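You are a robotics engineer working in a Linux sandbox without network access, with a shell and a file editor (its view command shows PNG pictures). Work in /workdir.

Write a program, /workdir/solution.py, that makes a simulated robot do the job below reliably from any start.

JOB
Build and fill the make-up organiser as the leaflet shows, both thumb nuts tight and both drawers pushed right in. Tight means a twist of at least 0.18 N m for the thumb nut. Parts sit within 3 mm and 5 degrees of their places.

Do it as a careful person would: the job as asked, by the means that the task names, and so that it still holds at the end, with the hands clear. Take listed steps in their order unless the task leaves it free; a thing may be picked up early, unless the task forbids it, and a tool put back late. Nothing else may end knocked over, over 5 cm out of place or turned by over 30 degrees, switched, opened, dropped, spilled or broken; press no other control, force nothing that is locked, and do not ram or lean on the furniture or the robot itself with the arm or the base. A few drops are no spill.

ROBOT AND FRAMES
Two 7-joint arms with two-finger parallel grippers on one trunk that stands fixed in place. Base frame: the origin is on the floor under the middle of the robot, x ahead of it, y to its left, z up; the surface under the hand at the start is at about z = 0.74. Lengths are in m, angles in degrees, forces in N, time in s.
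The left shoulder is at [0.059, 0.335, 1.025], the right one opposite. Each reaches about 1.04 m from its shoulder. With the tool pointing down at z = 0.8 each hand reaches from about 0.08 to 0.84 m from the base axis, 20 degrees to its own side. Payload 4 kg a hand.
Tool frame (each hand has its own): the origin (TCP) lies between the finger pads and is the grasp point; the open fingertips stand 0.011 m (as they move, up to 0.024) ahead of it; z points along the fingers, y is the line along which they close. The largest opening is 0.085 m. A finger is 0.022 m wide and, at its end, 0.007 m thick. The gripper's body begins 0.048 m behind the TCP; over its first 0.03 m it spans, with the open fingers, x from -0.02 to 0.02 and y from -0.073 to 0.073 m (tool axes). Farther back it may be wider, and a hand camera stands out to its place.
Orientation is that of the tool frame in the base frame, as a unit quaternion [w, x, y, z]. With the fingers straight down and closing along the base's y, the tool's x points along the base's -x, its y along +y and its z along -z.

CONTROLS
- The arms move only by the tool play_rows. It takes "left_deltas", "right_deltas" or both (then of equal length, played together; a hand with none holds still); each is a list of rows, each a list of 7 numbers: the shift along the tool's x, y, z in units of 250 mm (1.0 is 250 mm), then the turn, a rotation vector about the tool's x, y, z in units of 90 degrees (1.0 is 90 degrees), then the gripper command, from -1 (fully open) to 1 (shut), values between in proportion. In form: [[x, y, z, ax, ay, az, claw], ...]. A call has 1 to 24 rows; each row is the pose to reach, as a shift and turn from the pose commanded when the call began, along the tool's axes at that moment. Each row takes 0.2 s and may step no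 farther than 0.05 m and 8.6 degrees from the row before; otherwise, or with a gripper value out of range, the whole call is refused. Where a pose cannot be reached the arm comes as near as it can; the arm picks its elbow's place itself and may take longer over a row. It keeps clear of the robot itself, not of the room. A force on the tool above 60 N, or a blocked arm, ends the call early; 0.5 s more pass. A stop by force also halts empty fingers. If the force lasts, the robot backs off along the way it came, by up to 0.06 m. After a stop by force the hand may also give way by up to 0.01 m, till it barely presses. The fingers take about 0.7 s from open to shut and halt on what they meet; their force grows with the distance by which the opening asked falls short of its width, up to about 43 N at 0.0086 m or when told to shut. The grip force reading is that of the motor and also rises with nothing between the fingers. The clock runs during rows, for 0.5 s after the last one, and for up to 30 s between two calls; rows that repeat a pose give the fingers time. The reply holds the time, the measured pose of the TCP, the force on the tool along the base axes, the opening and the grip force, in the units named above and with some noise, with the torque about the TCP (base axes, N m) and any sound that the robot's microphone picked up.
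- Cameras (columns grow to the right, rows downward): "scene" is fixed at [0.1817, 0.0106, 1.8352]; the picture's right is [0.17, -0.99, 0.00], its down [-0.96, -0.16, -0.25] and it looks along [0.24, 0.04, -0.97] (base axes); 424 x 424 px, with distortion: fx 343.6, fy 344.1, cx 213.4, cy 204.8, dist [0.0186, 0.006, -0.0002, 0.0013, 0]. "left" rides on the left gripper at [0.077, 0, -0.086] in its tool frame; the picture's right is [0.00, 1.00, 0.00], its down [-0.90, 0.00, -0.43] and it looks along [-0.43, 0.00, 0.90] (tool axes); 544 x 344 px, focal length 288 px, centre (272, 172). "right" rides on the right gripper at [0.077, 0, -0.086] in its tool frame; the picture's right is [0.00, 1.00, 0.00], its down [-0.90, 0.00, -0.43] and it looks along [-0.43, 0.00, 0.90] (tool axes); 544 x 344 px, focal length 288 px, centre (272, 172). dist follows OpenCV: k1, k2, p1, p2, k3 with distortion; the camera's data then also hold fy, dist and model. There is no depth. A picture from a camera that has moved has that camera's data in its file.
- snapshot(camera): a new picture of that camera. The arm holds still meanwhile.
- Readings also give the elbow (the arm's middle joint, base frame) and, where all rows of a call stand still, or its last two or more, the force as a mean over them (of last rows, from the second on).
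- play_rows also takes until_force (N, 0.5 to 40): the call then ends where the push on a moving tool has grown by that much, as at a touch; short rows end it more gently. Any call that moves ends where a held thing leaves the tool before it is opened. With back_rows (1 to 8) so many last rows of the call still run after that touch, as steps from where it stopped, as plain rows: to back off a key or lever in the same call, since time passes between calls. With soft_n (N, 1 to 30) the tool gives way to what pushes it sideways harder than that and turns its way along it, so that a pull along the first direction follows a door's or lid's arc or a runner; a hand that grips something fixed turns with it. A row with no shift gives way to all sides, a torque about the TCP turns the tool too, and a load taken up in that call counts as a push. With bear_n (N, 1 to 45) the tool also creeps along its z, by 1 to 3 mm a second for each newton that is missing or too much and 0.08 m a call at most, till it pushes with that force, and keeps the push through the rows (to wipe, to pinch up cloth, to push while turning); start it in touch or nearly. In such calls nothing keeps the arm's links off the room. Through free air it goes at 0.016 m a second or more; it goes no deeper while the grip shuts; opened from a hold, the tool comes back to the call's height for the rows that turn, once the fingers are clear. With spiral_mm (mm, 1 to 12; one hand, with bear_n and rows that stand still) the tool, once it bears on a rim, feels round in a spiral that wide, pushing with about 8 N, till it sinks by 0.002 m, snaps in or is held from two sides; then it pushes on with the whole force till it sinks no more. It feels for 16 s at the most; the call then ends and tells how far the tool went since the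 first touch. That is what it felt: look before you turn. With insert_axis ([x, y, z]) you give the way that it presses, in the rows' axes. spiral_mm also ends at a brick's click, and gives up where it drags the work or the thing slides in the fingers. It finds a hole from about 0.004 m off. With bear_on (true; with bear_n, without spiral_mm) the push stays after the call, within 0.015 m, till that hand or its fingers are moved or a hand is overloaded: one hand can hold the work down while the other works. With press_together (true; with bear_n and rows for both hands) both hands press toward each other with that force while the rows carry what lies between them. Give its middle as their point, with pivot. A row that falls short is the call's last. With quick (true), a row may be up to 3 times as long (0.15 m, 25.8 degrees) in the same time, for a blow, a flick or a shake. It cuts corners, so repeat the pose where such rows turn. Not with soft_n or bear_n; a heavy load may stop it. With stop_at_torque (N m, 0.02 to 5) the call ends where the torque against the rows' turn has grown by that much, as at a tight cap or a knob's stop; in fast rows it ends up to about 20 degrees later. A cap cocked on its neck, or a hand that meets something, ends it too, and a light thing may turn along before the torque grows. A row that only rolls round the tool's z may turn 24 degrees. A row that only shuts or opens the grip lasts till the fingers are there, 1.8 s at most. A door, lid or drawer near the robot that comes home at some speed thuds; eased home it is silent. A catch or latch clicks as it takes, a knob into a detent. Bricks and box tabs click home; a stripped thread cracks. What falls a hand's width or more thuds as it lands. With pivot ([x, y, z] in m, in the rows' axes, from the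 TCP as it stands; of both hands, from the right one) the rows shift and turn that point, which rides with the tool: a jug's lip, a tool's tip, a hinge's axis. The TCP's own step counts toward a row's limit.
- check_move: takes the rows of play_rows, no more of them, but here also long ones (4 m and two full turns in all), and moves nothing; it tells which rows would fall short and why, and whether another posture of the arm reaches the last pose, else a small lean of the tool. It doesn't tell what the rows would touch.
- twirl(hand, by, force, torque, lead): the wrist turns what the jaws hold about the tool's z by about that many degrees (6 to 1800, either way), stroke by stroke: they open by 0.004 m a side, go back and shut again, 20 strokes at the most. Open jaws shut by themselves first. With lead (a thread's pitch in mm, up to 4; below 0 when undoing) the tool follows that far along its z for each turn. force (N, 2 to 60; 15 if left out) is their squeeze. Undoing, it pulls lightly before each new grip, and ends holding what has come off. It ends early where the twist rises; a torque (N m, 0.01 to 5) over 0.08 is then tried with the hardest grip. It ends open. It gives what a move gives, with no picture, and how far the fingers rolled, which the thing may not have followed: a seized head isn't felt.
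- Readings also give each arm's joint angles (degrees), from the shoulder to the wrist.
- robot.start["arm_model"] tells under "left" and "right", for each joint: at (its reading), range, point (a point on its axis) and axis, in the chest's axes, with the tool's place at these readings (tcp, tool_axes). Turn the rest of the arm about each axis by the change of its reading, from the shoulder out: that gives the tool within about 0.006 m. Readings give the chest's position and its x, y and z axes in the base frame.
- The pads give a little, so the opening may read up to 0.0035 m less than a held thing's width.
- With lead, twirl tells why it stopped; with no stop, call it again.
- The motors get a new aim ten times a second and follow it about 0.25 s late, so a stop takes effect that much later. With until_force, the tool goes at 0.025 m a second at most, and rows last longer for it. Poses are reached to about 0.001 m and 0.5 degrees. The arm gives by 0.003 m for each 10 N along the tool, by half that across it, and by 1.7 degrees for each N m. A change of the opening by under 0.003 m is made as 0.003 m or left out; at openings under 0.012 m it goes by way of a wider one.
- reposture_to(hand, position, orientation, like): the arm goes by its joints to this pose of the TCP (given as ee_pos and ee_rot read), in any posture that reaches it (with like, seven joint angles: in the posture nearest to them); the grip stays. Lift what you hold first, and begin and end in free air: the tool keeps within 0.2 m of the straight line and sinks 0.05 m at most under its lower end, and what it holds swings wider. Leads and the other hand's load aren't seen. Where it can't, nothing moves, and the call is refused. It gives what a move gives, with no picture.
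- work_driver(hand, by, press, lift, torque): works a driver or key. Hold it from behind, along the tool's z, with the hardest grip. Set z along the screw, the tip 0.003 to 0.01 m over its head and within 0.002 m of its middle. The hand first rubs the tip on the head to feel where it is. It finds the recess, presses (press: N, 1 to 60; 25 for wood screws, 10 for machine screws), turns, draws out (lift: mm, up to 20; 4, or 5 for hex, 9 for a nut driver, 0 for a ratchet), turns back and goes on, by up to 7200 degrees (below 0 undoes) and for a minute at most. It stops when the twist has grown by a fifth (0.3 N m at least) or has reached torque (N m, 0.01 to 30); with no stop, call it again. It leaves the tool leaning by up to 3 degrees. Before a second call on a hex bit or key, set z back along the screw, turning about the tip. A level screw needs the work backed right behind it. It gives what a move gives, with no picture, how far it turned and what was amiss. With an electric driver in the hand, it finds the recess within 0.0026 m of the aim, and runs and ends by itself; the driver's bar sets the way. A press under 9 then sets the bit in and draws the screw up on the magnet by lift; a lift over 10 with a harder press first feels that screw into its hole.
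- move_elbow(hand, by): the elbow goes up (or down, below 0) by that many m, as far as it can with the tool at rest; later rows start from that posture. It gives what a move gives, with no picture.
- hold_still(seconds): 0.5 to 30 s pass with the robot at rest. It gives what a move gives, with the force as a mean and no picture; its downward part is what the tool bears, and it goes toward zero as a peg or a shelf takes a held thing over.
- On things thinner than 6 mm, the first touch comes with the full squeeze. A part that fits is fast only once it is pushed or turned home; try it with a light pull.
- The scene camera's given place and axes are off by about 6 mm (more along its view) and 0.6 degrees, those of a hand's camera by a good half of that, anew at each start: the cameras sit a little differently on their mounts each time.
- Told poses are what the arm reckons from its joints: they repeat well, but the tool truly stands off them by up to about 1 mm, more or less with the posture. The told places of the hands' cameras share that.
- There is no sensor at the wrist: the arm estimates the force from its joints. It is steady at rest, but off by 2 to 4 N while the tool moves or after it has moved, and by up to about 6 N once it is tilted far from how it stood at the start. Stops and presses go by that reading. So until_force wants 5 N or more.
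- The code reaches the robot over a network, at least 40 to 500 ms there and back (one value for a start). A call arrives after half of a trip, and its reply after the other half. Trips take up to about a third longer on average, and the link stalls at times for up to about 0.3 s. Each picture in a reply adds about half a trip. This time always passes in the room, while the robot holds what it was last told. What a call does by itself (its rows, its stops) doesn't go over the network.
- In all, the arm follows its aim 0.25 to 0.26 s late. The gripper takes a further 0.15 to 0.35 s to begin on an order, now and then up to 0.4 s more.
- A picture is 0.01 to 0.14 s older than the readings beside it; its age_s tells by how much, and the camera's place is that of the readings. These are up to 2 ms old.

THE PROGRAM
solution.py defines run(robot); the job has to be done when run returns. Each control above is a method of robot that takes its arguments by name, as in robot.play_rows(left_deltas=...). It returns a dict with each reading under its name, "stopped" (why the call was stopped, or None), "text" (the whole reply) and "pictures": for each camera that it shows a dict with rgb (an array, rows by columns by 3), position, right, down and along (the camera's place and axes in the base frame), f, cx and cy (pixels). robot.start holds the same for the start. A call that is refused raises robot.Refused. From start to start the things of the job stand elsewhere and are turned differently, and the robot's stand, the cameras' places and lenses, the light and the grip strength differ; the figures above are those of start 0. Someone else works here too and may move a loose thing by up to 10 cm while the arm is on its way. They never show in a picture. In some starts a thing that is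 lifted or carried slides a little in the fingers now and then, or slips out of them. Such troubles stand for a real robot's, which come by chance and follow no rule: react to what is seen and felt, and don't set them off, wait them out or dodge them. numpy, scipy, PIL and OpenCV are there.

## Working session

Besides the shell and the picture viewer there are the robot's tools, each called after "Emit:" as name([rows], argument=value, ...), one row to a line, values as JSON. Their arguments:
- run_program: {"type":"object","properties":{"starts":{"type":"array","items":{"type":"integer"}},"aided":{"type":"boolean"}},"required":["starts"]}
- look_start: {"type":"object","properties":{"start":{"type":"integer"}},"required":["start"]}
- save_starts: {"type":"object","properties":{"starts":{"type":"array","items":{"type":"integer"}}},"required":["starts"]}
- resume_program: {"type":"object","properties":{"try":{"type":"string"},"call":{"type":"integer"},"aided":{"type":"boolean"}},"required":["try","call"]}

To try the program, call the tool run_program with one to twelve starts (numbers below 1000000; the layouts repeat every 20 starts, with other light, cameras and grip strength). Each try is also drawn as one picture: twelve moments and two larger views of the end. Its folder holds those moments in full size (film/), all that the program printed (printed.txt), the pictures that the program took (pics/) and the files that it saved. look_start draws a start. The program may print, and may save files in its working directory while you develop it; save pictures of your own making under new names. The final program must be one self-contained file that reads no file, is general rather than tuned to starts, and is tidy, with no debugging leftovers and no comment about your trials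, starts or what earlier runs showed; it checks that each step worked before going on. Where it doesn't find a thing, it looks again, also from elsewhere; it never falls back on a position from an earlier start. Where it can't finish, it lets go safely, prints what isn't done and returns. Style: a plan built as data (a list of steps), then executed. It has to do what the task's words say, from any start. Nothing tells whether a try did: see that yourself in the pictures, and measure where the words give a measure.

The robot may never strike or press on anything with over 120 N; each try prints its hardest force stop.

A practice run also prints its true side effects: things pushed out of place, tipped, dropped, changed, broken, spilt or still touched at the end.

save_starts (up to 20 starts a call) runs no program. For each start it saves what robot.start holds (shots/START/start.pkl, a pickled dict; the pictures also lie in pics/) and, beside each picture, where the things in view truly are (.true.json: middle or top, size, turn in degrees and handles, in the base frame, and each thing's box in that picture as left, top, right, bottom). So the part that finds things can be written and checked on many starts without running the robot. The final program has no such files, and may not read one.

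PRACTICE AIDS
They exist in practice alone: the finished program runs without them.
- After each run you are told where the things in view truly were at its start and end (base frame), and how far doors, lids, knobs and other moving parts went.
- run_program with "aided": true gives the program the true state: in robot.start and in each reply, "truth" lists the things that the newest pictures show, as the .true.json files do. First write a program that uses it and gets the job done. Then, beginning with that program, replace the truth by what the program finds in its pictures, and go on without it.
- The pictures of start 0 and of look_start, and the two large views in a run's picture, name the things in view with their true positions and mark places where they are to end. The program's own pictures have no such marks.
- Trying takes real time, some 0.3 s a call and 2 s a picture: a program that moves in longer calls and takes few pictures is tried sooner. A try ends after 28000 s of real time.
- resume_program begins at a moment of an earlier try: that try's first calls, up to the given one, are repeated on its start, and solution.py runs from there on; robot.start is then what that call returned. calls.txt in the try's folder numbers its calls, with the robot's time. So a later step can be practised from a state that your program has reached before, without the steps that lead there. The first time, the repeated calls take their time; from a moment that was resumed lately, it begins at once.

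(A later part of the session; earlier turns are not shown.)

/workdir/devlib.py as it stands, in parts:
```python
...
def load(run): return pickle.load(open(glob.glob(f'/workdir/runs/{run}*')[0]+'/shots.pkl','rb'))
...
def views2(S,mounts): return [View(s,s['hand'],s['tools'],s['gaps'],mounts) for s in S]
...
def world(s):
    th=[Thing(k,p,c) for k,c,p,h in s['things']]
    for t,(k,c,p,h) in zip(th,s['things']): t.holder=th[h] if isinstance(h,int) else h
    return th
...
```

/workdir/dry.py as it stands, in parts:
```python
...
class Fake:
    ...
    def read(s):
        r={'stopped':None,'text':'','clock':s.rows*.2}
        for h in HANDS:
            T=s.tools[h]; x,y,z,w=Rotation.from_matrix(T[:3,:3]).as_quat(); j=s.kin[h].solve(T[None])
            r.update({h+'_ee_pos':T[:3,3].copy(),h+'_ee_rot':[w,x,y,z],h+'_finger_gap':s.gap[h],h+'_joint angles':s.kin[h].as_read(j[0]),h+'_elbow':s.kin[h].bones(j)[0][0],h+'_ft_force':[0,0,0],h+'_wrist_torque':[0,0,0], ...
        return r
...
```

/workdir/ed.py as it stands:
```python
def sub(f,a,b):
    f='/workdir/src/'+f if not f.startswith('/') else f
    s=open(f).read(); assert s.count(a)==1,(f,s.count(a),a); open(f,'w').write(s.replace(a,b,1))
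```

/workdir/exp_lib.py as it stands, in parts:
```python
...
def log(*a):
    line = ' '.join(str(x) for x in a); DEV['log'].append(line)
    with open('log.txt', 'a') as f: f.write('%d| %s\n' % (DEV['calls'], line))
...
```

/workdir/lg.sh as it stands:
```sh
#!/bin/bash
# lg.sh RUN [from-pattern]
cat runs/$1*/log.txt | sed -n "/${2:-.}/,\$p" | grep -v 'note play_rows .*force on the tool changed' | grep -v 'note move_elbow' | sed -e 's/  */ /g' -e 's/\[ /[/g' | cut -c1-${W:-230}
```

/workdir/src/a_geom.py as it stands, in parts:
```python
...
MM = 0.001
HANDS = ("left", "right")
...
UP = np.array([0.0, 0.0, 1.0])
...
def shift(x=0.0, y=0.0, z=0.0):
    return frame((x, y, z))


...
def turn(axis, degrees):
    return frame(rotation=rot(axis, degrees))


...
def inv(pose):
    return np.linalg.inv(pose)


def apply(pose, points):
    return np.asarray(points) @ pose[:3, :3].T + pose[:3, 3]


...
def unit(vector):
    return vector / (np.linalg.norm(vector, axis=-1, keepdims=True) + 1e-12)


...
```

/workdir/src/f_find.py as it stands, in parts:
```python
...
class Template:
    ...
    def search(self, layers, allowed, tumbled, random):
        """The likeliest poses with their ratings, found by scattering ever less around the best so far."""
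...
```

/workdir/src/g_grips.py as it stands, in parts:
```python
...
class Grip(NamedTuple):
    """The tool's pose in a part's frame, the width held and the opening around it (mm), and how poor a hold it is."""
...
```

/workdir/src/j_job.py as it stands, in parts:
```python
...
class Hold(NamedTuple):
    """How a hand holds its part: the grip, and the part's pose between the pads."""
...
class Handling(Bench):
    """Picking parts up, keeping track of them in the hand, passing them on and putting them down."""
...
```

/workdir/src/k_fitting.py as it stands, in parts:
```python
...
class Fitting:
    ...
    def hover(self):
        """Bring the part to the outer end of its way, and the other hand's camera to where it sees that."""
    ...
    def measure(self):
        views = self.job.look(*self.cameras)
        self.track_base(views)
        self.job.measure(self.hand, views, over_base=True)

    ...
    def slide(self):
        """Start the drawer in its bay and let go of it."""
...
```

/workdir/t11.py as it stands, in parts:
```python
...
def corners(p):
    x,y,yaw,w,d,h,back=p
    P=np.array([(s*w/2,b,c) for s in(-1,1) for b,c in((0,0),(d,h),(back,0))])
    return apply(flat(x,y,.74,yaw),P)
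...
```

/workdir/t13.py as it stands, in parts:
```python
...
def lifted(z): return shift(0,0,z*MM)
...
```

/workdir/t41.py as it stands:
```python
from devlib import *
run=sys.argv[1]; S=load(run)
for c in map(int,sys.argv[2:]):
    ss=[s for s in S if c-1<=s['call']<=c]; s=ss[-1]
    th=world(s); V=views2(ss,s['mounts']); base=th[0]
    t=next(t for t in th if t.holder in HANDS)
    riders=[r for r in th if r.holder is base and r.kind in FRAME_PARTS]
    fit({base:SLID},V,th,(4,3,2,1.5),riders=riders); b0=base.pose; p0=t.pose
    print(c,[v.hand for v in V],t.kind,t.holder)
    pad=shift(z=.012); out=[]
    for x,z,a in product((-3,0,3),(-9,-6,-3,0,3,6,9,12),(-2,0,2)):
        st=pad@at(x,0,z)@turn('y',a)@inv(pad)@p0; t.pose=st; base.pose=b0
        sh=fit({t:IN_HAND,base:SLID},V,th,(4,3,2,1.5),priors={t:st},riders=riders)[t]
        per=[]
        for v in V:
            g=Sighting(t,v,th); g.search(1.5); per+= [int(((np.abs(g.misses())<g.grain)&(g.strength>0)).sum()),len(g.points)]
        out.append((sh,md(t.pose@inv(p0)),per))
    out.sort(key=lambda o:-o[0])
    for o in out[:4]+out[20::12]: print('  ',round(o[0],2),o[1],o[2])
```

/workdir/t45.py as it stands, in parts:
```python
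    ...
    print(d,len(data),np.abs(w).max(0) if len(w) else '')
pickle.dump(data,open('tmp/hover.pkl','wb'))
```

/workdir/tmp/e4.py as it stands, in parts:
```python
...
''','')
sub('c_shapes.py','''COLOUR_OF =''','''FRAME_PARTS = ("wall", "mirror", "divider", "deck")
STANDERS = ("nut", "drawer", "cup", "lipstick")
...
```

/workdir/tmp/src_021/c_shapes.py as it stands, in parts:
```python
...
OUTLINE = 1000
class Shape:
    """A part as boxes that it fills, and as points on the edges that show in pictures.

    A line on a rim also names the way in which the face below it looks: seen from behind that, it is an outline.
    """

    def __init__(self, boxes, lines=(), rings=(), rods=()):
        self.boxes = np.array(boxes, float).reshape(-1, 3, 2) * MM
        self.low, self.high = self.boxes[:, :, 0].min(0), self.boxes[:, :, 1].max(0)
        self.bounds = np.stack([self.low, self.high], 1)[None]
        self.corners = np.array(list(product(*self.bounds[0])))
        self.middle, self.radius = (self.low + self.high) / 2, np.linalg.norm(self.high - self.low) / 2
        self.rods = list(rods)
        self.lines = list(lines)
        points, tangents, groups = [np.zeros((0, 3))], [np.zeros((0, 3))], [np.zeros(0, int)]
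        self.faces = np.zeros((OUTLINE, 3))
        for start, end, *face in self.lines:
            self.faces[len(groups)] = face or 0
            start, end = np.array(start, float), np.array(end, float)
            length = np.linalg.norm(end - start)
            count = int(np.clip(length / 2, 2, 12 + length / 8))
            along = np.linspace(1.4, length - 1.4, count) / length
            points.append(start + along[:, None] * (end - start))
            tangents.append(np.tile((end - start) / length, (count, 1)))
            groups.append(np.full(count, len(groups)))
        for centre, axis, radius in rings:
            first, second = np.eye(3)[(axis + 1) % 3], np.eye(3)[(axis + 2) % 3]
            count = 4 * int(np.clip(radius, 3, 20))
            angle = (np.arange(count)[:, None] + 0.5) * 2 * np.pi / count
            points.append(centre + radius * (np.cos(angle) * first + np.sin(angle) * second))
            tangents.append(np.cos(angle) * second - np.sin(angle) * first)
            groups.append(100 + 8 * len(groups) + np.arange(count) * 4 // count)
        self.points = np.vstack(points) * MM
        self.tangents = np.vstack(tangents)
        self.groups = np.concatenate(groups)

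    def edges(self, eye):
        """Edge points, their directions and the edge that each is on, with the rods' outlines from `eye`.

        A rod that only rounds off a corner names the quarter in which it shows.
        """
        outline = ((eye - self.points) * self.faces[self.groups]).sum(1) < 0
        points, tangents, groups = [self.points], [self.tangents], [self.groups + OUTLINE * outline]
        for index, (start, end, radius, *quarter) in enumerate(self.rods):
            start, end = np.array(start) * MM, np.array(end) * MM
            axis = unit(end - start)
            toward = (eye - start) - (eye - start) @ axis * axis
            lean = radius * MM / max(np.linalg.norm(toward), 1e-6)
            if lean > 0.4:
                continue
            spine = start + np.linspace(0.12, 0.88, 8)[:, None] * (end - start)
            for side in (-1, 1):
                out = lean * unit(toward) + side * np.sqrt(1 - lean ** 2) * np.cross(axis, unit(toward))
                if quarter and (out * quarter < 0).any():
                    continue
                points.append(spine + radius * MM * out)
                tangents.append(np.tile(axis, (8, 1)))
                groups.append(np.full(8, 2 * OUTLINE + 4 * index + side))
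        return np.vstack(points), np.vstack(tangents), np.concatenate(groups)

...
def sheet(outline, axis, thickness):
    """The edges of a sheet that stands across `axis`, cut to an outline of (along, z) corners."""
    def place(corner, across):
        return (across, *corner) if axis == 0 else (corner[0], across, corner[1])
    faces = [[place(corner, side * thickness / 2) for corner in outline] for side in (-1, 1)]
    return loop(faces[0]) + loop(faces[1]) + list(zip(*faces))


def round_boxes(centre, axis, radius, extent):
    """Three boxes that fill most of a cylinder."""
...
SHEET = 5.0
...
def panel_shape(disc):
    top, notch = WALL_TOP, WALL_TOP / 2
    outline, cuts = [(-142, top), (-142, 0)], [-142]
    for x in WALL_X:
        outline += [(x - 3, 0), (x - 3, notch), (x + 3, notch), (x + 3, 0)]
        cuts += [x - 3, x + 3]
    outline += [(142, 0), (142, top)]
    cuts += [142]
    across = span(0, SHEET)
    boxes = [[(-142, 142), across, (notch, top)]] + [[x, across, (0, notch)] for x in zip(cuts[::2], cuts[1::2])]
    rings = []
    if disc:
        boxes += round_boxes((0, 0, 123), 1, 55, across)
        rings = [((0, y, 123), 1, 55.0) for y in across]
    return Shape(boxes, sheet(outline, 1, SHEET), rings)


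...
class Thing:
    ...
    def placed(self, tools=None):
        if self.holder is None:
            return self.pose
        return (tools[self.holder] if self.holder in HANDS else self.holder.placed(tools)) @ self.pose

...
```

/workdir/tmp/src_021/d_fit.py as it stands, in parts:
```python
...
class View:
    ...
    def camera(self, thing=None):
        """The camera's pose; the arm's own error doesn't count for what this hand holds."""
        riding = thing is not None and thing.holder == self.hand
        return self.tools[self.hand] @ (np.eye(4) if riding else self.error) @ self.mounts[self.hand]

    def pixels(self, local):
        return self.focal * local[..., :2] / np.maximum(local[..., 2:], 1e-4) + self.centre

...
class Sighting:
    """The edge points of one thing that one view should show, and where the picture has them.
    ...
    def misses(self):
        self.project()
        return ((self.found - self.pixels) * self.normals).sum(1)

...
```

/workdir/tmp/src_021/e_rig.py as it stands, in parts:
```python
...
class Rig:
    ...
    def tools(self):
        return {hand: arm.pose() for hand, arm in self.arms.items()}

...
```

```bash
cd /workdir && cat > t46.py <<'EOF'
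"""t46.py kinds [n] : how well does measure follow a slide?"""
from devlib import *
import os
data=pickle.load(open('tmp/hover.pkl','rb'))
class A:
    def gap(self): return .005
def trial(d,slide):
    s=d['shots'][-1]; th=world(dict(things=d['after'])); V=views2(d['shots'],s['mounts'])
    t=next((t for t in th if t.holder in HANDS and t.kind==d['kind']),None)
    if t is None: return None
    hand=t.holder; J=Handling.__new__(Handling); J.things=th; J.base=th[0]; J.arms={hand:A()}; J.has_lost=lambda h:False
    ref=inv(J.base.pose)@t.placed(V[-1].tools)
    # undo a slide along gravity
    down=V[-1].tools[hand][:3,:3].T@(-UP); down[1]=0; down=unit(down)
    pad=shift(z=.012); S=shift(*(down*slide[0]+np.cross(down,(0,1,0))*slide[1])*MM)@pad@turn('y',slide[2])@inv(pad)
    t.pose=inv(S)@t.pose; g=Grip(inv(t.pose),5,20,0); J.holds={hand:Hold(g,t.pose)}
    try: J.measure(hand,V,True)
    except Trouble: return np.full(3,9.)
    got=inv(J.base.pose)@t.placed(V[-1].tools); sh=t.shape; feet=sh.corners[sh.corners[:,2]==sh.low[2]]
    return np.abs(apply(got,feet)-apply(ref,feet)).max(0)/MM
for kind in sys.argv[1].split(','):
    rng=np.random.default_rng(0); D=[d for d in data if d['kind']==kind and d['share']>.8 and np.abs(d['held'][[0,2,4]]).max()<2.0][:int(sys.argv[2]) if len(sys.argv)>2 else 99]
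    for name,sl in (('none',lambda:(0,0,0)),('small',lambda:(rng.uniform(1,4),rng.normal(0,.5),rng.normal(0,1.2))),('big',lambda:(rng.uniform(4,10),rng.normal(0,1),rng.normal(0,4)))):
        t0=time.time(); E=[(trial(d,sl()),d) for d in D]; E=[(e,d) for e,d in E if e is not None]; e=np.array([x[0] for x in E])
        print(kind,name,len(e),'med',np.round(np.median(e,0),2),'p90',np.round(np.percentile(e,90,axis=0),2),'max',np.round(e.max(0),1),'%.1fs'%((time.time()-t0)/len(e)),[d['run'][1:].replace('_start','/') for x,d in E if x[:2].max()>1.2 or x[2]>2.5][:6])
EOF
(OMP_NUM_THREADS=1 python t46.py mirror,deck > tmp/a.txt & OMP_NUM_THREADS=1 python t46.py divider,wall 25 > tmp/b.txt; wait); cat tmp/a.txt tmp/b.txt
```

```text
mirror none 20 med [0.02 0.08 0.11] p90 [0.07 0.38 0.25] max [0.4 0.7 0.4] 0.4s []
mirror small 20 med [0.03 0.17 0.24] p90 [0.2  0.34 0.37] max [1.9 0.4 0.5] 0.5s ['21/11']
mirror big 20 med [0.04 0.17 0.19] p90 [0.16 0.27 0.36] max [0.3 0.4 1. ] 2.7s []
deck none 17 med [0.03 0.09 0.14] p90 [0.18 0.31 0.29] max [0.7 0.5 0.4] 0.4s []
deck small 17 med [0.05 0.13 0.28] p90 [0.92 0.45 1.71] max [2.4 1.2 6.3] 1.3s ['20/12', '21/9', '22/20']
deck big 17 med [0.04 0.11 0.29] p90 [0.6  0.35 0.71] max [1.5 0.5 6.2] 1.9s ['20/6', '22/20']
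divider none 19 med [0.02 0.13 0.1 ] p90 [0.07 0.28 0.36] max [0.2 0.5 0.5] 0.4s []
divider small 19 med [0.02 0.13 0.21] p90 [0.09 0.65 0.68] max [0.1 1.3 1.1] 0.5s ['22/34']
divider big 19 med [0.05 0.19 0.15] p90 [0.15 0.43 0.97] max [0.4 1.1 2.6] 1.6s ['20/17']
wall none 25 med [0.08 0.04 0.1 ] p90 [0.26 0.1  0.31] max [0.7 0.4 0.5] 0.2s []
wall small 25 med [0.08 0.04 0.23] p90 [0.28 0.17 1.21] max [0.5 0.4 2.6] 0.2s ['20/2']
wall big 25 med [0.11 0.11 0.65] p90 [0.29 0.55 3.69] max [0.5 1.6 9.1] 1.1s ['20/2', '20/6', '20/7', '21/10']
```

```bash
cd /workdir && cp -r src tmp/src_022 && python - <<'EOF'
from ed import sub
sub('c_shapes.py','''    A line on a rim also names the way in which the face below it looks: seen from behind that, it is an outline.
    """

    def __init__(self, boxes, lines=(), rings=(), rods=()):''','''    A line or ring on a rim also names the way in which the face beside it looks: seen from behind that, it is an
    outline. Marks are rings on a face, which don't show from behind.
    """

    def __init__(self, boxes, lines=(), rings=(), rods=(), marks=()):''')
sub('c_shapes.py','''        for centre, axis, radius in rings:
''','''        self.first_mark = 100 + 8 * (len(groups) + len(rings))
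        for centre, axis, radius, *face in [*rings, *marks]:
''')
sub('c_shapes.py','''            groups.append(100 + 8 * len(groups) + np.arange(count) * 4 // count)
''','''            groups.append(100 + 8 * len(groups) + np.arange(count) * 4 // count)
            self.faces[groups[-1]] = face or 0
''')
sub('c_shapes.py','''        points, tangents, groups = [self.points], [self.tangents], [self.groups + OUTLINE * outline]
''','''        shown = ~outline | (self.groups < self.first_mark)
        points, tangents, groups = [self.points[shown]], [self.tangents[shown]], [(self.groups + OUTLINE * outline)[shown]]
''')
sub('c_shapes.py','''    rings = []
    if disc:
        boxes += round_boxes((0, 0, 123), 1, 55, across)
        rings = [((0, y, 123), 1, 55.0) for y in across]
    return Shape(boxes, sheet(outline, 1, SHEET), rings)''','''    lines = [(start, end, 0, start[1] + end[1], 0) for start, end in sheet(outline, 1, SHEET)]
    if not disc:
        return Shape(boxes, lines)
    return Shape(boxes + round_boxes((0, 0, 123), 1, 55, across), lines, [((0, y, 123), 1, 55.0, 0, y, 0) for y in across],
                 marks=[((0, -3.8, 126), 1, 49.85, 0, -1, 0)])''')
EOF
grep -n "\.lines" src/*.py; sed -i 's/product((-3,0,3),(-9,-6,-3,0,3,6,9,12),(-2,0,2))/product((-3,0,3),(-6,-3,0,3,6,9,12),(-2,0,2))/' t41.py; OMP_NUM_THREADS=1 python t41.py 022_start39 210 214 219 225;  (OMP_NUM_THREADS=1 python t46.py mirror > tmp/a.txt & OMP_NUM_THREADS=1 python t46.py divider > tmp/b.txt; wait); cat tmp/a.txt tmp/b.txt
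```

```text
src/c_shapes.py:22:        self.lines = list(lines)
src/c_shapes.py:25:        for start, end, *face in self.lines:
210 ['right', 'left'] mirror left
   0.89 [ 0.96 -0.05  4.12 -0.01 -2.51  0.03] [222, 248, 61, 63]
   0.89 [-0.06 -0.06  4.74 -0.03 -2.36  0.04] [218, 249, 65, 66]
   0.89 [ 0.17 -0.03  3.39  0.05 -2.03  0.01] [216, 249, 61, 63]
   0.89 [ 1.08 -0.06  4.69 -0.03 -2.6   0.04] [221, 248, 60, 63]
   0.87 [-1.14 -0.05  1.71  0.08 -2.78  0.03] [215, 249, 65, 67]
   0.86 [-1.42 -0.11  4.07  0.12 -1.54 -0.07] [211, 249, 63, 64]
   0.84 [-1.1  -0.11  3.75 -0.02 -2.71  0.01] [205, 248, 59, 66]
   0.69 [-2.54 -0.04 -0.02  0.05 -0.48  0.03] [161, 249, 58, 61]
214 ['right', 'left'] mirror left
   0.91 [ 0.11  0.    1.82 -0.07  0.88  0.  ] [223, 251, 63, 64]
   0.91 [ 1.54  0.01  1.86 -0.08  0.49  0.01] [225, 249, 64, 65]
   0.91 [ 0.89  0.01  1.84 -0.08  0.65  0.01] [224, 251, 63, 64]
   0.91 [ 1.48  0.01  2.11 -0.09  0.49  0.01] [226, 249, 64, 65]
   0.87 [ 1.49  0.02  0.14 -0.02  0.42  0.01] [222, 250, 61, 64]
   0.83 [-0.53  0.03 -0.71  0.01  0.07  0.02] [215, 249, 56, 64]
   0.81 [ 0.42  0.01  0.62 -0.06 -0.11  0.03] [198, 250, 55, 66]
   0.8 [ 0.9   0.   -0.11 -0.04 -0.19  0.03] [197, 251, 56, 63]
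219 ['right', 'left'] mirror left
   0.92 [-0.85 -0.02  8.42  0.16 -0.02 -0.5 ] [189, 216, 71, 74]
   0.91 [-0.55 -0.02  8.36  0.16 -0.16 -0.5 ] [193, 223, 71, 74]
   0.91 [-0.77  0.04  7.41  0.19 -0.06 -0.49] [197, 226, 68, 74]
   0.91 [-0.07 -0.02  8.33  0.16 -0.36 -0.5 ] [195, 225, 69, 74]
   0.89 [-0.58  0.07  5.94  0.22 -0.15 -0.47] [197, 227, 65, 73]
   0.86 [ 0.26  0.06  5.43  0.21 -0.24 -0.45] [188, 215, 63, 73]
   0.72 [-1.06  0.06  6.22  0.22 -0.34 -0.48] [203, 240, 66, 73]
   0.53 [ 2.61  0.39 -5.52  0.38 -0.55 -0.44] [103, 228, 41, 57]
225 ['right', 'left'] mirror left
   0.94 [ 3.21 -0.09 -3.91 -0.41 -1.77  0.37] [182, 222, 65, 71]
   0.93 [ 2.66 -0.12 -3.35 -0.45 -1.79  0.36] [170, 205, 65, 72]
   0.92 [ 3.01 -0.1  -3.96 -0.42 -1.71  0.37] [182, 221, 63, 72]
   0.91 [ 2.96 -0.11 -3.53 -0.43 -1.72  0.37] [180, 221, 65, 72]
   0.87 [ 3.21 -0.07 -3.12 -0.43 -1.89  0.37] [184, 220, 63, 71]
   0.83 [ 0.13 -0.14  1.45 -0.49  0.11  0.29] [146, 235, 70, 75]
   0.78 [ 4.47 -0.21  3.86 -0.55 -2.71  0.34] [143, 206, 67, 76]
   0.76 [-1.96 -0.16  2.11 -0.54 -0.78  0.27] [143, 206, 69, 75]
mirror none 20 med [0.06 0.08 0.25] p90 [0.12 0.18 0.34] max [0.2 0.3 0.8] 0.8s []
mirror small 20 med [0.07 0.12 0.23] p90 [0.19 0.21 0.44] max [1.9 0.2 0.8] 0.9s ['21/11']
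mirror big 20 med [0.06 0.13 0.29] p90 [0.16 0.29 0.49] max [0.3 0.5 2.7] 3.4s ['21/11']
divider none 19 med [0.05 0.23 0.18] p90 [0.17 0.56 0.54] max [0.3 0.7 0.8] 0.4s []
divider small 19 med [0.06 0.25 0.24] p90 [0.18 0.59 0.53] max [0.7 0.7 0.6] 0.7s []
divider big 19 med [0.08 0.29 0.33] p90 [0.26 0.51 0.83] max [0.4 0.6 2.5] 1.8s []
```

```bash
cd /workdir && cat > t47.py <<'EOF'
import re,glob,sys,numpy as np
for d in sorted(g for a in sys.argv[1:] for g in glob.glob(f'runs/{a}*')):
    last=None; out=[]
    for l in open(d+'/log.txt'):
        if ' grasp ' in l: last=None
        m=re.match(r'(\d+)\|\s+measure (\w+) (\d) ([\d.]+) held \[(.*)\]',l)
        if not m: continue
        h=np.array(m[5].split(),float)
        dl=h-(last if last is not None else 0); 
        if abs(dl[0])>2.2 or abs(dl[2])>2.2 or abs(dl[4])>1.8: out.append(f"{m[1]}{m[2][:3]}{'^' if last is None else ''}({dl[0]:.0f},{dl[2]:.0f},{dl[4]:.0f})")
        last=h
    print(d[5:].replace('_start','/'),' '.join(out))
EOF
python t47.py 020 022 021_start2 021_start3 021_start4 021_start14
```

```text
020/12 322nut^(-0,0,-3) 501dra^(-1,1,-5) 507dra(0,-3,3) 562dra^(2,20,-29)
020/15 259div(-1,0,2) 438nut(1,-0,-2) 775lip(-2,2,1)
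020/17 201mir^(-2,-1,-0) 276dec(6,-1,-11) 280dec(-2,6,-5) 284dec(-3,1,-0) 297dec(0,0,-2) 373nut^(0,-0,-2) 423nut^(0,0,-2) 426nut(-1,2,-2) 488dra^(-3,2,0)
020/2 
020/6 512dra(1,-2,-0)
020/7 310nut^(0,0,-2) 459dra^(5,10,-13) 478dra(-3,-6,10) 620lip(1,-1,3)
021/14 900wal(-1,1,4) 1357cup(-1,2,3) 1402lip(1,-1,2) 1428lip^(-1,-5,2) 1434lip(0,5,-1) 1438lip(0,0,2)
021/2 319nut(0,-1,2) 412dra^(-2,-2,-4) 422dra(1,3,3) 609lip(-0,0,3)
021/3 196mir^(1,-2,0) 203mir(-1,7,-3) 412dra^(2,-3,-3) 418dra(-2,3,4)
021/4 464dra(-0,3,1)
022/20 155wal(0,1,2) 378nut^(2,1,-3) 384nut(-1,0,2) 504dra(1,-1,-3) 647lip(-1,3,1)
022/21 152wal(-2,1,4) 321nut^(0,1,-2)
022/25 
022/27 525cup(1,0,-3) 659lip^(3,-2,-2)
022/34 174wal^(0,10,6) 183wal(4,9,-6) 323nut^(-0,0,-2) 466dra^(7,6,-17) 472dra(-3,5,1) 619cup^(2,0,-11) 626cup(-3,-2,12) 630cup(3,1,-5) 659lip^(3,-4,-1) 676lip(-0,0,-2) 761lip(0,-0,3) 768lip(1,-1,-3) 833lip(-1,3,3) 860lip(-0,0,4) 914lip(0,-0,2)
022/36 485dra(-0,2,1) 645lip(-0,1,2)
022/38 557dra^(-1,2,0) 594dra(-1,-2,0)
022/39 210mir(-1,2,-3) 219mir(-2,10,0) 283mir(-1,5,5)
```

```bash
cd /workdir && cat > t48.py <<'EOF'
import re,glob,sys,collections
stat=collections.defaultdict(list)
for d in sorted(g for a in sys.argv[1:] for g in glob.glob(f'runs/{a}*')):
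    cur=None
    try: L=open(d+'/log.txt').read().split('\n')
    except: continue
    for l in L:
        m=re.search(r'checkpoint held (\w+)( \w+)? ',l)
        if m: cur=[d[5:].replace('_start','/'),[]]; stat['lipstick' if 'lipstick' in l else m[1]].append(cur)
        if cur and ' spiral ' in l: cur[1].append('s%.0f'%float(l.split('[')[1].split()[2]))
        if cur and 'advance' in l and 'stopped' in l:
            z=float(l.split('[')[2].split()[2])
            if z>2.2: cur[1].append('x%.0f'%z)
        if 'checkpoint let go' in l: cur=None
for k,v in stat.items(): print(k,len(v),[(a,''.join(b)) for a,b in v if b][:22])
EOF
python t48.py 016 017 018 019 020 021 022 | cut -c1-900
```

```text
thumb 45 [('016/0', 'x9s7x8s7x9s8x9s9x10s10x9s9'), ('017/0', 'x10s4'), ('017/0', 'x6'), ('019/1', 'x6'), ('019/1', 'x6'), ('020/12', 'x11s3'), ('020/12', 'x6'), ('020/17', 'x6'), ('020/17', 'x7'), ('020/2', 'x7'), ('020/2', 'x6'), ('020/6', 'x7'), ('020/7', 'x6'), ('021/13', 'x7'), ('021/14', 'x6'), ('021/14', 'x7'), ('021/2', 'x6'), ('021/3', 'x6'), ('021/3', 'x8'), ('021/4', 'x6'), ('021/4', 'x8'), ('021/9', 'x6')]
drawer 42 [('022/38', 'x3')]
cup 39 [('018/0', 'x74s71x75s68x73s71x74s71x75s71x75s70'), ('021/14', 'x75x75'), ('022/27', 'x81x75'), ('022/34', 'x74x75')]
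lipstick 65 [('018/0', 'x17s17x17s9x12s9x10s10x10s10x10s10'), ('018/0', 'x10s10x10s10x10s10x10s10x9s9x10s10'), ('018/0', 'x63s10x10s10x10s10x10s10x10s10x10s10x10s10'), ('018/0', 'x10s10x10s10x10s10x10s10x10s10x10s10'), ('018/0', 'x16s16x16s16x16s15x15s9x11s9x9s9'), ('018/0', 'x17s15x15s9x9s9x9s9x9s9x9s9'), ('020/15', 'x3s-2'), ('020/7', 'x54s8x8s1'), ('020/7', 'x4s-1'), ('021/14', 'x55s55x54s2'), ('021/14', 'x53s7x8s1'), ('021/2', 'x37s-1'), ('021/2', 'x53s6x8s1'), ('021/9', 's4x5s5x5s5x5s5x5s5x5s5'), ('021/9', 'x3s2x3s3x3s3x3s3x3s3s3'), ('021/9', 's2s3x3s3x3s3x3s3x3s3'), ('021/9', 'x55s2'), ('021/9', 'x53s0'), ('022/21', 'x53s0'), ('022/27', 'x4s-1'), ('022/34', 'x57s4x4s4x5s4x5s5x5s4x5s4'), ('022/34', 'x55s11x4s4x5s5x5s5x5s5x5s5')]
wall 99 [('020/12', 'x7s-1'), ('020/17', 'x8s-0'), ('020/6', 'x7s0'), ('020/6', 'x6s-2'), ('021/14', 'x20s-0'), ('021/8', 'x6s4'), ('021/8', 'x20s18')]
mirror 29 [('020/7', 'x42s-1'), ('021/11', 'x35s34x34s33x34s33x30s28x29s28x33s32'), ('021/11', 'x40s39x39s38x39s2'), ('021/11', 'x3s1'), ('021/9', 'x39s-0'), ('022/39', 's45x35s30x30s30x30s30x33s32x33s33x34s32')]
divider 24 [('021/11', 'x5s4x5s5x4s4x4s3x3s4'), ('021/11', 'x5s4x4s4x4s3x4s4x5s4x4s4')]
deck 21 [('019/6', 'x5s-0'), ('020/17', 'x15'), ('020/17', 'x3'), ('021/14', 'x4s-0'), ('021/3', 'x5s-0'), ('021/4', 'x5s0'), ('022/20', 'x5s-0'), ('022/21', 'x35')]
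```

```bash
cd /workdir && ./lg.sh 022_start34 | grep -v 'head pan' | grep -v ' base ' | awk -F'|' '$1>=655 && $1<=830' | cut -c1-150
```

```text
655| refit lipstick 0.88 [0.05 -0.34 0.01 -0. 0.01 0.15]
656| grasp right lipstick err [0.71 -0.01 0.15 -0.12 -0.12 -0.2 ] gap 0.0183 18 [0. 0. 88.2 180. -0. 0. ]
659| slide? 0.8 0.91 [1.77 0.23 -3.79 0.09 -0.12 -0.02]
659| measure lipstick 1 0.91 held [2.63 0.17 -3.73 0.03 -0.88 -0.04] 0.0183
659| == checkpoint held red lipstick clock 1447.5 real 897
666| measure lipstick 2 0.95 held [2.11 0.11 -2.75 -0.07 -0.63 -0.02] 0.0183
667| advance [0. 0. 58.] [0.17 0.24 57.57 -0.04 -0.07 0.19] [0.8, -1.9, 0.3]
670| no slide 0.8 0.85 [-3.97 -0.06 5.2 0.05 1.35 0. ]
670| measure lipstick 2 0.8 held [2.33 0.24 -3.09 -0.21 1.01 -0.01] 0.0183
671| advance [0. 0. -1.] stopped [-0.01 -0.16 56.57 -0.03 0. 0.22] [1.9, -1.1, 0.4]
672| note play_rows right stopped in row 3 (right hand): it sank and bears again, or is held from two sides; the commanded pose is now the measured on
672| spiral [-0.03 -4.66 3.65 -1.29 -0.32 -0.13] [-1.0, -2.7, 0.7]
676| measure lipstick 2 0.85 held [2.09 0.56 -3.05 0.01 -1.1 0.01] 0.0183
677| advance [0. 0. -1.] stopped [-0.08 -0.61 4.35 0. -0.18 -0.21] [-0.5, -0.5, 0.4]
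678| spiral [-0.6 -0.81 4.27 -0.33 0.16 -0.55] [-4.8, 0.2, 6.9]
682| no slide 0.79 0.87 [0.54 -0.22 -0.52 -0.02 0.23 -0.02]
682| measure lipstick 2 0.79 held [2.41 0.39 -3.47 0.01 -1.19 0. ] 0.0183
683| advance [0. 0. -1.] stopped [-0.06 -1.41 4.59 -0.16 0.11 0.26] [-0.1, -0.4, 1.6]
684| spiral [-0.61 -1.16 4.38 0.07 0.33 -0.55] [-1.1, -1.5, 7.9]
688| measure lipstick 2 0.86 held [2.54 0.07 -3.64 0.02 -1.13 -0.04] 0.0183
689| advance [0. 0. -1.] stopped [0.37 -1.78 4.83 -0.47 -0.03 -0.27] [-0.8, -0.9, 0.9]
690| spiral [-0.03 -1.33 4.6 0.11 0.06 -1.53] [-2.1, -1.5, 7.2]
694| measure lipstick 2 0.86 held [2.56 0. -3.68 0.04 -1.05 -0.04] 0.0183
695| advance [0. 0. -1.] stopped [0.24 -1.84 4.7 -0.3 -0.15 1.19] [-2.3, -1.4, -0.2]
696| spiral [-0.3 -1.81 4.38 0.39 -0.41 -0.86] [0.9, -2.8, 10.0]
700| measure lipstick 2 0.85 held [2.46 0.32 -3.52 0.04 -0.76 -0.03] 0.0183
701| advance [0. 0. -1.] stopped [-0.27 -2.48 4.59 -0.12 -0.09 -0.76] [1.4, -3.0, 1.8]
702| spiral [-1.03 -2.18 4.37 0.34 0.13 -1.67] [2.8, -3.2, 9.7]
704| !! trouble the red lipstick doesn't go in
704| == checkpoint trouble clock 1597.7 real 1021
705| == checkpoint held red lipstick clock 1599.4 real 1022
710| measure lipstick 2 0.88 held [2.12 0.23 -2.86 -0.11 0.31 -0.02] 0.0183
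711| advance [0. 0. 58.] [-0.6 -1.75 56.45 -0.52 0.17 0.08] [0.8, -0.1, 0.1]
714| no slide 0.78 0.71 [-0.56 -0.04 0.71 0.04 -0.47 0. ]
714| measure lipstick 2 0.78 held [2.26 0.27 -3.07 -0.08 1.38 0. ] 0.0183
715| advance [0. 0. -1.] stopped [-0.16 -3.57 55.31 -0.87 -0.09 0.19] [-0.7, -2.0, 2.2]
716| note play_rows right stopped in row 3 (right hand): it sank and bears again, or is held from two sides; the commanded pose is now the measured on
716| spiral [-0.08 -1.88 11.24 2.46 -0.24 -0.03] [0.2, -1.8, 2.3]
720| measure lipstick 2 0.83 held [2.15 0.67 -3.1 -0.03 -0.1 0. ] 0.0183
721| advance [0. 0. -1.] stopped [-0.85 -2.25 3.89 -0.77 0.2 -0.06] [-1.4, -2.0, 1.9]
722| spiral [-1.43 -1.89 3.63 0.6 -0.04 -0.17] [1.8, -4.1, 7.2]
723| short right [-0.17 -0.1 4. -0.01 0.34 -0.69] [33.3, 62.0, -26.8, 47.2, 24.5, 74.8, 128.5]
727| measure lipstick 2 0.85 held [2.49 0.33 -3.59 0.01 -0.86 -0.01] 0.0183
728| advance [0. 0. -1.] stopped [-0.67 -2.13 4.76 0.29 -0.12 0.41] [1.7, -3.4, 0.6]
729| note play_rows right stopped in row 3 (right hand): it sank and bears again, or is held from two sides; the commanded pose is now the measured on
729| spiral [-1.11 -1.98 4.86 0.87 0.9 -0.17] [1.7, -2.2, -0.7]
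733| no slide 0.79 0.74 [-2.87 -0.23 5.39 0.02 1.47 0.03]
733| measure lipstick 2 0.79 held [2.62 0.06 -3.75 0.04 -0.82 -0.04] 0.0183
734| advance [0. 0. -1.] stopped [0.15 -2. 4.87 -0.36 -0.03 -0.47] [-0.9, -1.9, 2.4]
735| spiral [-0.71 -2.29 4.64 0.44 -0.15 -0.93] [1.6, -3.0, 7.6]
736| short right [-0.02 -0.1 4. -0.23 0.23 -0.34] [33.1, 62.5, -26.9, 46.2, 23.9, 75.6, 128.0]
740| measure lipstick 2 0.84 held [2.6 0.04 -3.73 0.03 -0.87 -0.04] 0.0183
741| advance [0. 0. -1.] stopped [-0.22 -2.36 4.69 0.12 -0.09 1.11] [0.7, -3.0, 0.4]
742| spiral [-0.39 -2.18 4.57 0.58 -0.22 -0.04] [4.2, -5.1, 9.0]
743| short right [-0.22 0. 4. 0. 0.11 -0.69] [33.3, 62.5, -26.9, 46.1, 24.3, 75.8, 128.9]
747| no slide 0.81 0.72 [-2.57 0.05 4.09 -0.04 6.19 0.03]
747| measure lipstick 2 0.81 held [2.58 0.18 -3.67 -0.05 -0.82 -0.04] 0.0183
748| advance [0. 0. -1.] stopped [-0.56 -2.69 4.9 -0.3 -0.34 -0.85] [1.3, -2.8, 1.2]
749| spiral [-0.9 -2.61 4.8 -0.18 -0. -1.66] [1.1, -6.6, 8.3]
751| !! trouble the red lipstick doesn't go in
751| == checkpoint trouble clock 1736.0 real 1147
752| == checkpoint held red lipstick clock 1737.6 real 1148
757| measure lipstick 2 0.94 held [2.04 0.08 -2.8 0.02 -0.91 -0.01] 0.0183
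758| advance [0. 0. 58.] [-0.66 -0.02 56.9 -0.14 0.13 0.09] [0.6, -1.6, -0.3]
761| measure lipstick 2 0.84 held [2.09 0.31 -2.93 0.03 1.86 -0.02] 0.0183
762| advance [0. 0. -1.] stopped [-1.27 -1.73 56.49 -0.36 0.13 0.09] [1.5, -2.4, 1.8]
763| spiral [-1.56 -1.62 56.05 0.43 -0.32 -1.07] [0.1, -2.9, 8.2]
764| short right [0.26 -0.38 3.99 -0.48 -0. -1.02] [34.1, 58.0, -26.6, 45.8, 24.5, 78.4, 127.7]
768| measure lipstick 2 0.93 held [2.94 0.18 -3.89 -0.05 -1.25 -0. ] 0.0183
769| advance [0. 0. -1.] stopped [0.14 -0.84 56.11 -0.41 -0.1 -0.04] [-0.6, -2.1, 1.4]
770| note play_rows right stopped in row 3 (right hand): it sank and bears again, or is held from two sides; the commanded pose is now the measured on
770| spiral [-0.63 -1.73 4.66 0.85 0.34 -0.15] [2.2, -1.0, 0.0]
774| no slide 0.81 0.65 [-1.73 -0.47 4.07 0. 2.89 0. ]
774| measure lipstick 2 0.81 held [2.39 0.47 -3.45 0.01 -1.25 -0.01] 0.0183
775| advance [0. 0. -1.] stopped [-0.97 -1.29 4.23 -0.22 -0.01 0.27] [-1.6, -2.3, 0.6]
776| spiral [-1.21 -0.13 4.22 1.97 1.02 2.1 ] [6.4, 2.5, 7.6]
780| measure lipstick 2 0.83 held [2.61 0. -4.02 0.02 -1.02 -0.01] 0.0183
781| advance [0. 0. -1.] stopped [0.03 -1.32 4.78 0.78 0.3 0.86] [1.6, -0.6, 1.0]
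782| spiral [-0.43 -1.23 4.66 1.24 0.17 0.06] [3.1, -1.6, 9.1]
783| short right [0.13 -0.42 4. -0.12 0.12 -0.92] [32.9, 61.8, -27.1, 47.9, 24.4, 74.1, 128.9]
787| measure lipstick 2 0.87 held [2.49 0.04 -3.87 -0. -0.84 -0.01] 0.0183
788| advance [0. 0. -1.] stopped [-0.16 -2.2 4.7 -0.36 -0.12 0.85] [1.3, 0.0, 1.1]
789| spiral [-0.73 -1.99 4.6 -0.35 0.1 -0.19] [-0.9, -1.8, 6.4]
790| short right [0.12 0.09 4. 0.13 0. -1.14] [33.2, 63.2, -27.2, 44.7, 23.9, 76.9, 130.0]
794| no slide 0.77 0.79 [-1.05 0.1 3.16 -0.02 2.48 0.02]
794| measure lipstick 2 0.77 held [2.59 -0.09 -3.89 0.04 -0.68 -0.01] 0.0183
795| advance [0. 0. -1.] stopped [-0.56 -2.23 4.65 -0.53 0.06 -0.76] [-0.9, -1.6, 2.9]
796| spiral [-1.17 -1.23 4.51 2. 1.07 -0.08] [6.2, -2.9, 7.0]
798| !! trouble the red lipstick doesn't go in
798| == checkpoint trouble clock 1875.0 real 1280
799| == checkpoint held red lipstick clock 1876.6 real 1281
800| short right [5.71 1.75 5.04 0.28 0.99 -0.61] [34.2, 60.6, -27.8, 38.6, 22.9, 85.6, 130.8]
805| measure lipstick 2 0.93 held [2.23 0.1 -3.32 -0.03 -0.26 -0.03] 0.0183
806| advance [0. 0. 58.] [-0.13 1.07 57.89 0.27 0.33 -0.36] [0.0, 0.0, -0.8]
809| measure lipstick 2 0.87 held [1.94 0.08 -3.02 -0.17 -0.1 -0.05] 0.0183
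810| advance [0. 0. -1.] stopped [-0.28 -1.64 5.37 -0.24 0.09 -0.06] [-2.1, -2.1, -0.3]
811| spiral [-0.34 -2.04 3.36 0.45 0.55 1.32] [3.7, 3.0, 8.1]
815| no slide 0.74 0.77 [5.43 -0.56 -7.87 -0.09 -9.19 -0.03]
815| measure lipstick 2 0.74 held [2.42 0.02 -3.95 0.02 -0.86 -0.03] 0.0183
816| advance [0. 0. -1.] stopped [0.32 -0.92 4.74 0.5 0.76 0.05] [1.0, -0.8, 1.0]
817| spiral [0.1 -0.91 4.54 0.5 1.1 -0.52] [0.3, 0.5, 5.8]
821| no slide 0.81 0.85 [-0.7 0.12 2.73 -0.01 2.71 0.03]
821| measure lipstick 2 0.81 held [2.34 0.01 -3.82 0.02 -0.59 -0.02] 0.0183
822| advance [0. 0. -1.] stopped [0.19 -1.67 4.7 -0.16 0.21 0.74] [0.2, -1.1, 0.5]
823| spiral [-0.24 -1.33 4.6 0.08 0.89 -0.06] [0.1, 3.3, 5.8]
827| measure lipstick 2 0.86 held [2.28 0.04 -3.74 0. -0.42 -0.01] 0.0183
828| advance [0. 0. -1.] stopped [0.16 -1.82 4.6 -0.24 0.06 -0.18] [0.7, -1.1, 0.9]
829| spiral [0.1 -1.58 4.39 -0. 0.28 -0.98] [0.4, 3.3, 5.6]
```

```bash
cd /workdir && python vw.py 022_start34 659b:lipstick:4:25 659:lipstick:4:25 665:lipstick:5:25 666:lipstick:4:25 && sed -n '/^def lipstick_shape/,/^def nut/p' src/c_shapes.py
```

```text
def lipstick_shape():
    width, _, height = LIPSTICK
    half = width / 2
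    lines = level_loop(0, 0, width, width, height, 1) + level_loop(0, 0, width, width, 0, 1)
    lines += [((x, y, 0), (x, y, height)) for x in (0.3 - half, half - 0.3) for y in (0.3 - half, half - 0.3)]
    return Shape([[span(0, width - 0.6), span(0, width - 0.6), (0, height)]], lines)


def nut_shape():
```

View /workdir/tmp/m.png

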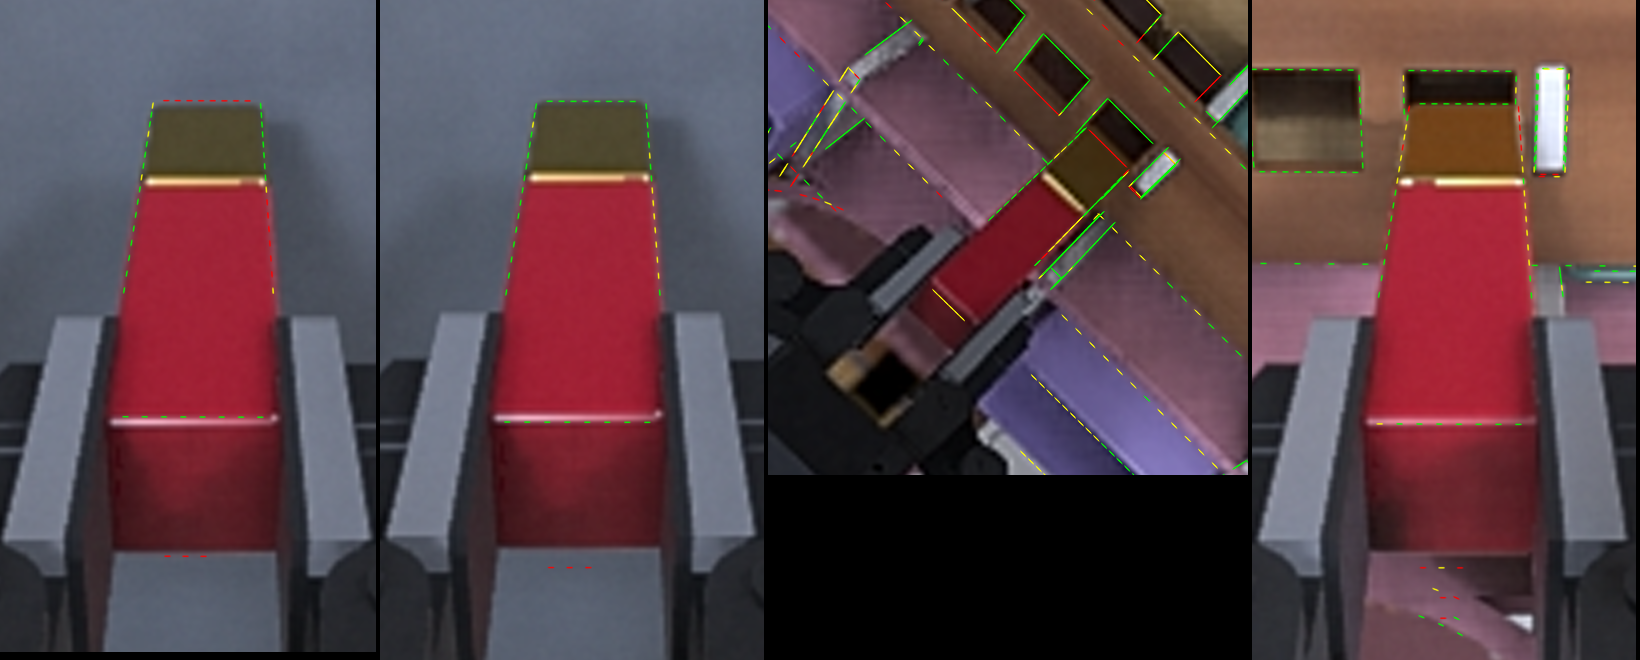

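```bash
cd /workdir && cat > t49.py <<'EOF'
"""collect first own-hand measures (state before = hold from the grasp)"""
from devlib import *
import re
data=[]
for d in sorted(glob.glob('runs/02[012]_start*')):
    S=pickle.load(open(d+'/shots.pkl','rb')); by={s['call']:s for s in S}; fresh=False
    for l in open(d+'/log.txt'):
        if ' grasp ' in l: fresh=True
        m=re.match(r'(\d+)\|\s+measure (\w+) 1 ([\d.]+) held \[(.*)\]',l)
        if m and fresh and int(m[1]) in by:
            data.append(dict(run=d[5:],call=int(m[1]),kind=m[2],share=float(m[3]),held=np.array(m[4].split(),float),shots=[by[int(m[1])]])); fresh=False
pickle.dump(data,open('tmp/lifted.pkl','wb')); print(len(data))
EOF
OMP_NUM_THREADS=1 python t49.py
cat > t50.py <<'EOF'
from devlib import *
data=pickle.load(open('tmp/lifted.pkl','rb')); acc={}
for d in data:
    if d['kind']!='lipstick': continue
    s=d['shots'][0]; th=world(s); v=views2([s],s['mounts'])[0]; t=next(t for t in th if t.holder==s['hand'])
    g=Sighting(t,v,th); g.search(3); m=g.misses()
    eye=apply(inv(t.placed(v.tools)),v.camera(t)[:3,3])
    # outward direction in the picture, in mm
    cen=v.pixels(apply(g.relative,np.array([0,0,.041]))); row={}
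    for gr in np.unique(g.groups):
        k=(g.groups==gr)&(g.strength>.5)
        if k.sum()<3: continue
        mm=m*np.sign(((g.pixels-cen)*g.normals).sum(1))*g.local[:,2]/v.focal/MM
        i=gr%1000-1; p=g.points[k]
        if i>=8:
            for nm,kk in (('side-gold',k&(g.points[:,2]<.028)),('side-cap',k&(g.points[:,2]>.034))):
                if kk.sum(): row.setdefault(nm,[]).append(np.median(mm[kk]))
        else:
            near=(p.mean(0)[:2]@unit(eye[:2]))/.009
            row.setdefault(('top' if i<4 else 'bottom')+('-near' if near>.7 else '-far' if near<-.7 else '-side'),[]).append(np.median(mm[k]))
    for n,x in row.items():
        if 'side' not in n or len(x)==2: acc.setdefault(n,[]).append(np.mean(x))
for n,x in acc.items(): print(n,len(x),np.round(np.percentile(x,(10,50,90)),2))
print(np.round(np.percentile([d['held'] for d in data if d['kind']=='lipstick'],(10,50,90),axis=0),2), np.percentile([d['share'] for d in data if d['kind']=='lipstick'],(10,50,90)))
EOF
OMP_NUM_THREADS=1 python t50.py
```

```text
334
top-near 47 [-0.27  0.12  0.74]
top-far 48 [-1.03 -0.44  0.18]
bottom-near 53 [-1.04 -0.34  0.04]
side-gold 50 [-0.14  0.12  0.31]
side-cap 53 [0.03 0.16 0.33]
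bottom-side 1 [-0.12 -0.12 -0.12]
[[-0.81 -0.15 -1.44 -0.17 -0.93 -0.03]
 [ 0.07  0.02 -0.23 -0.01 -0.33  0.  ]
 [ 1.07  0.24  0.42  0.11  0.04  0.03]] [0.832 0.93  0.96 ]
```

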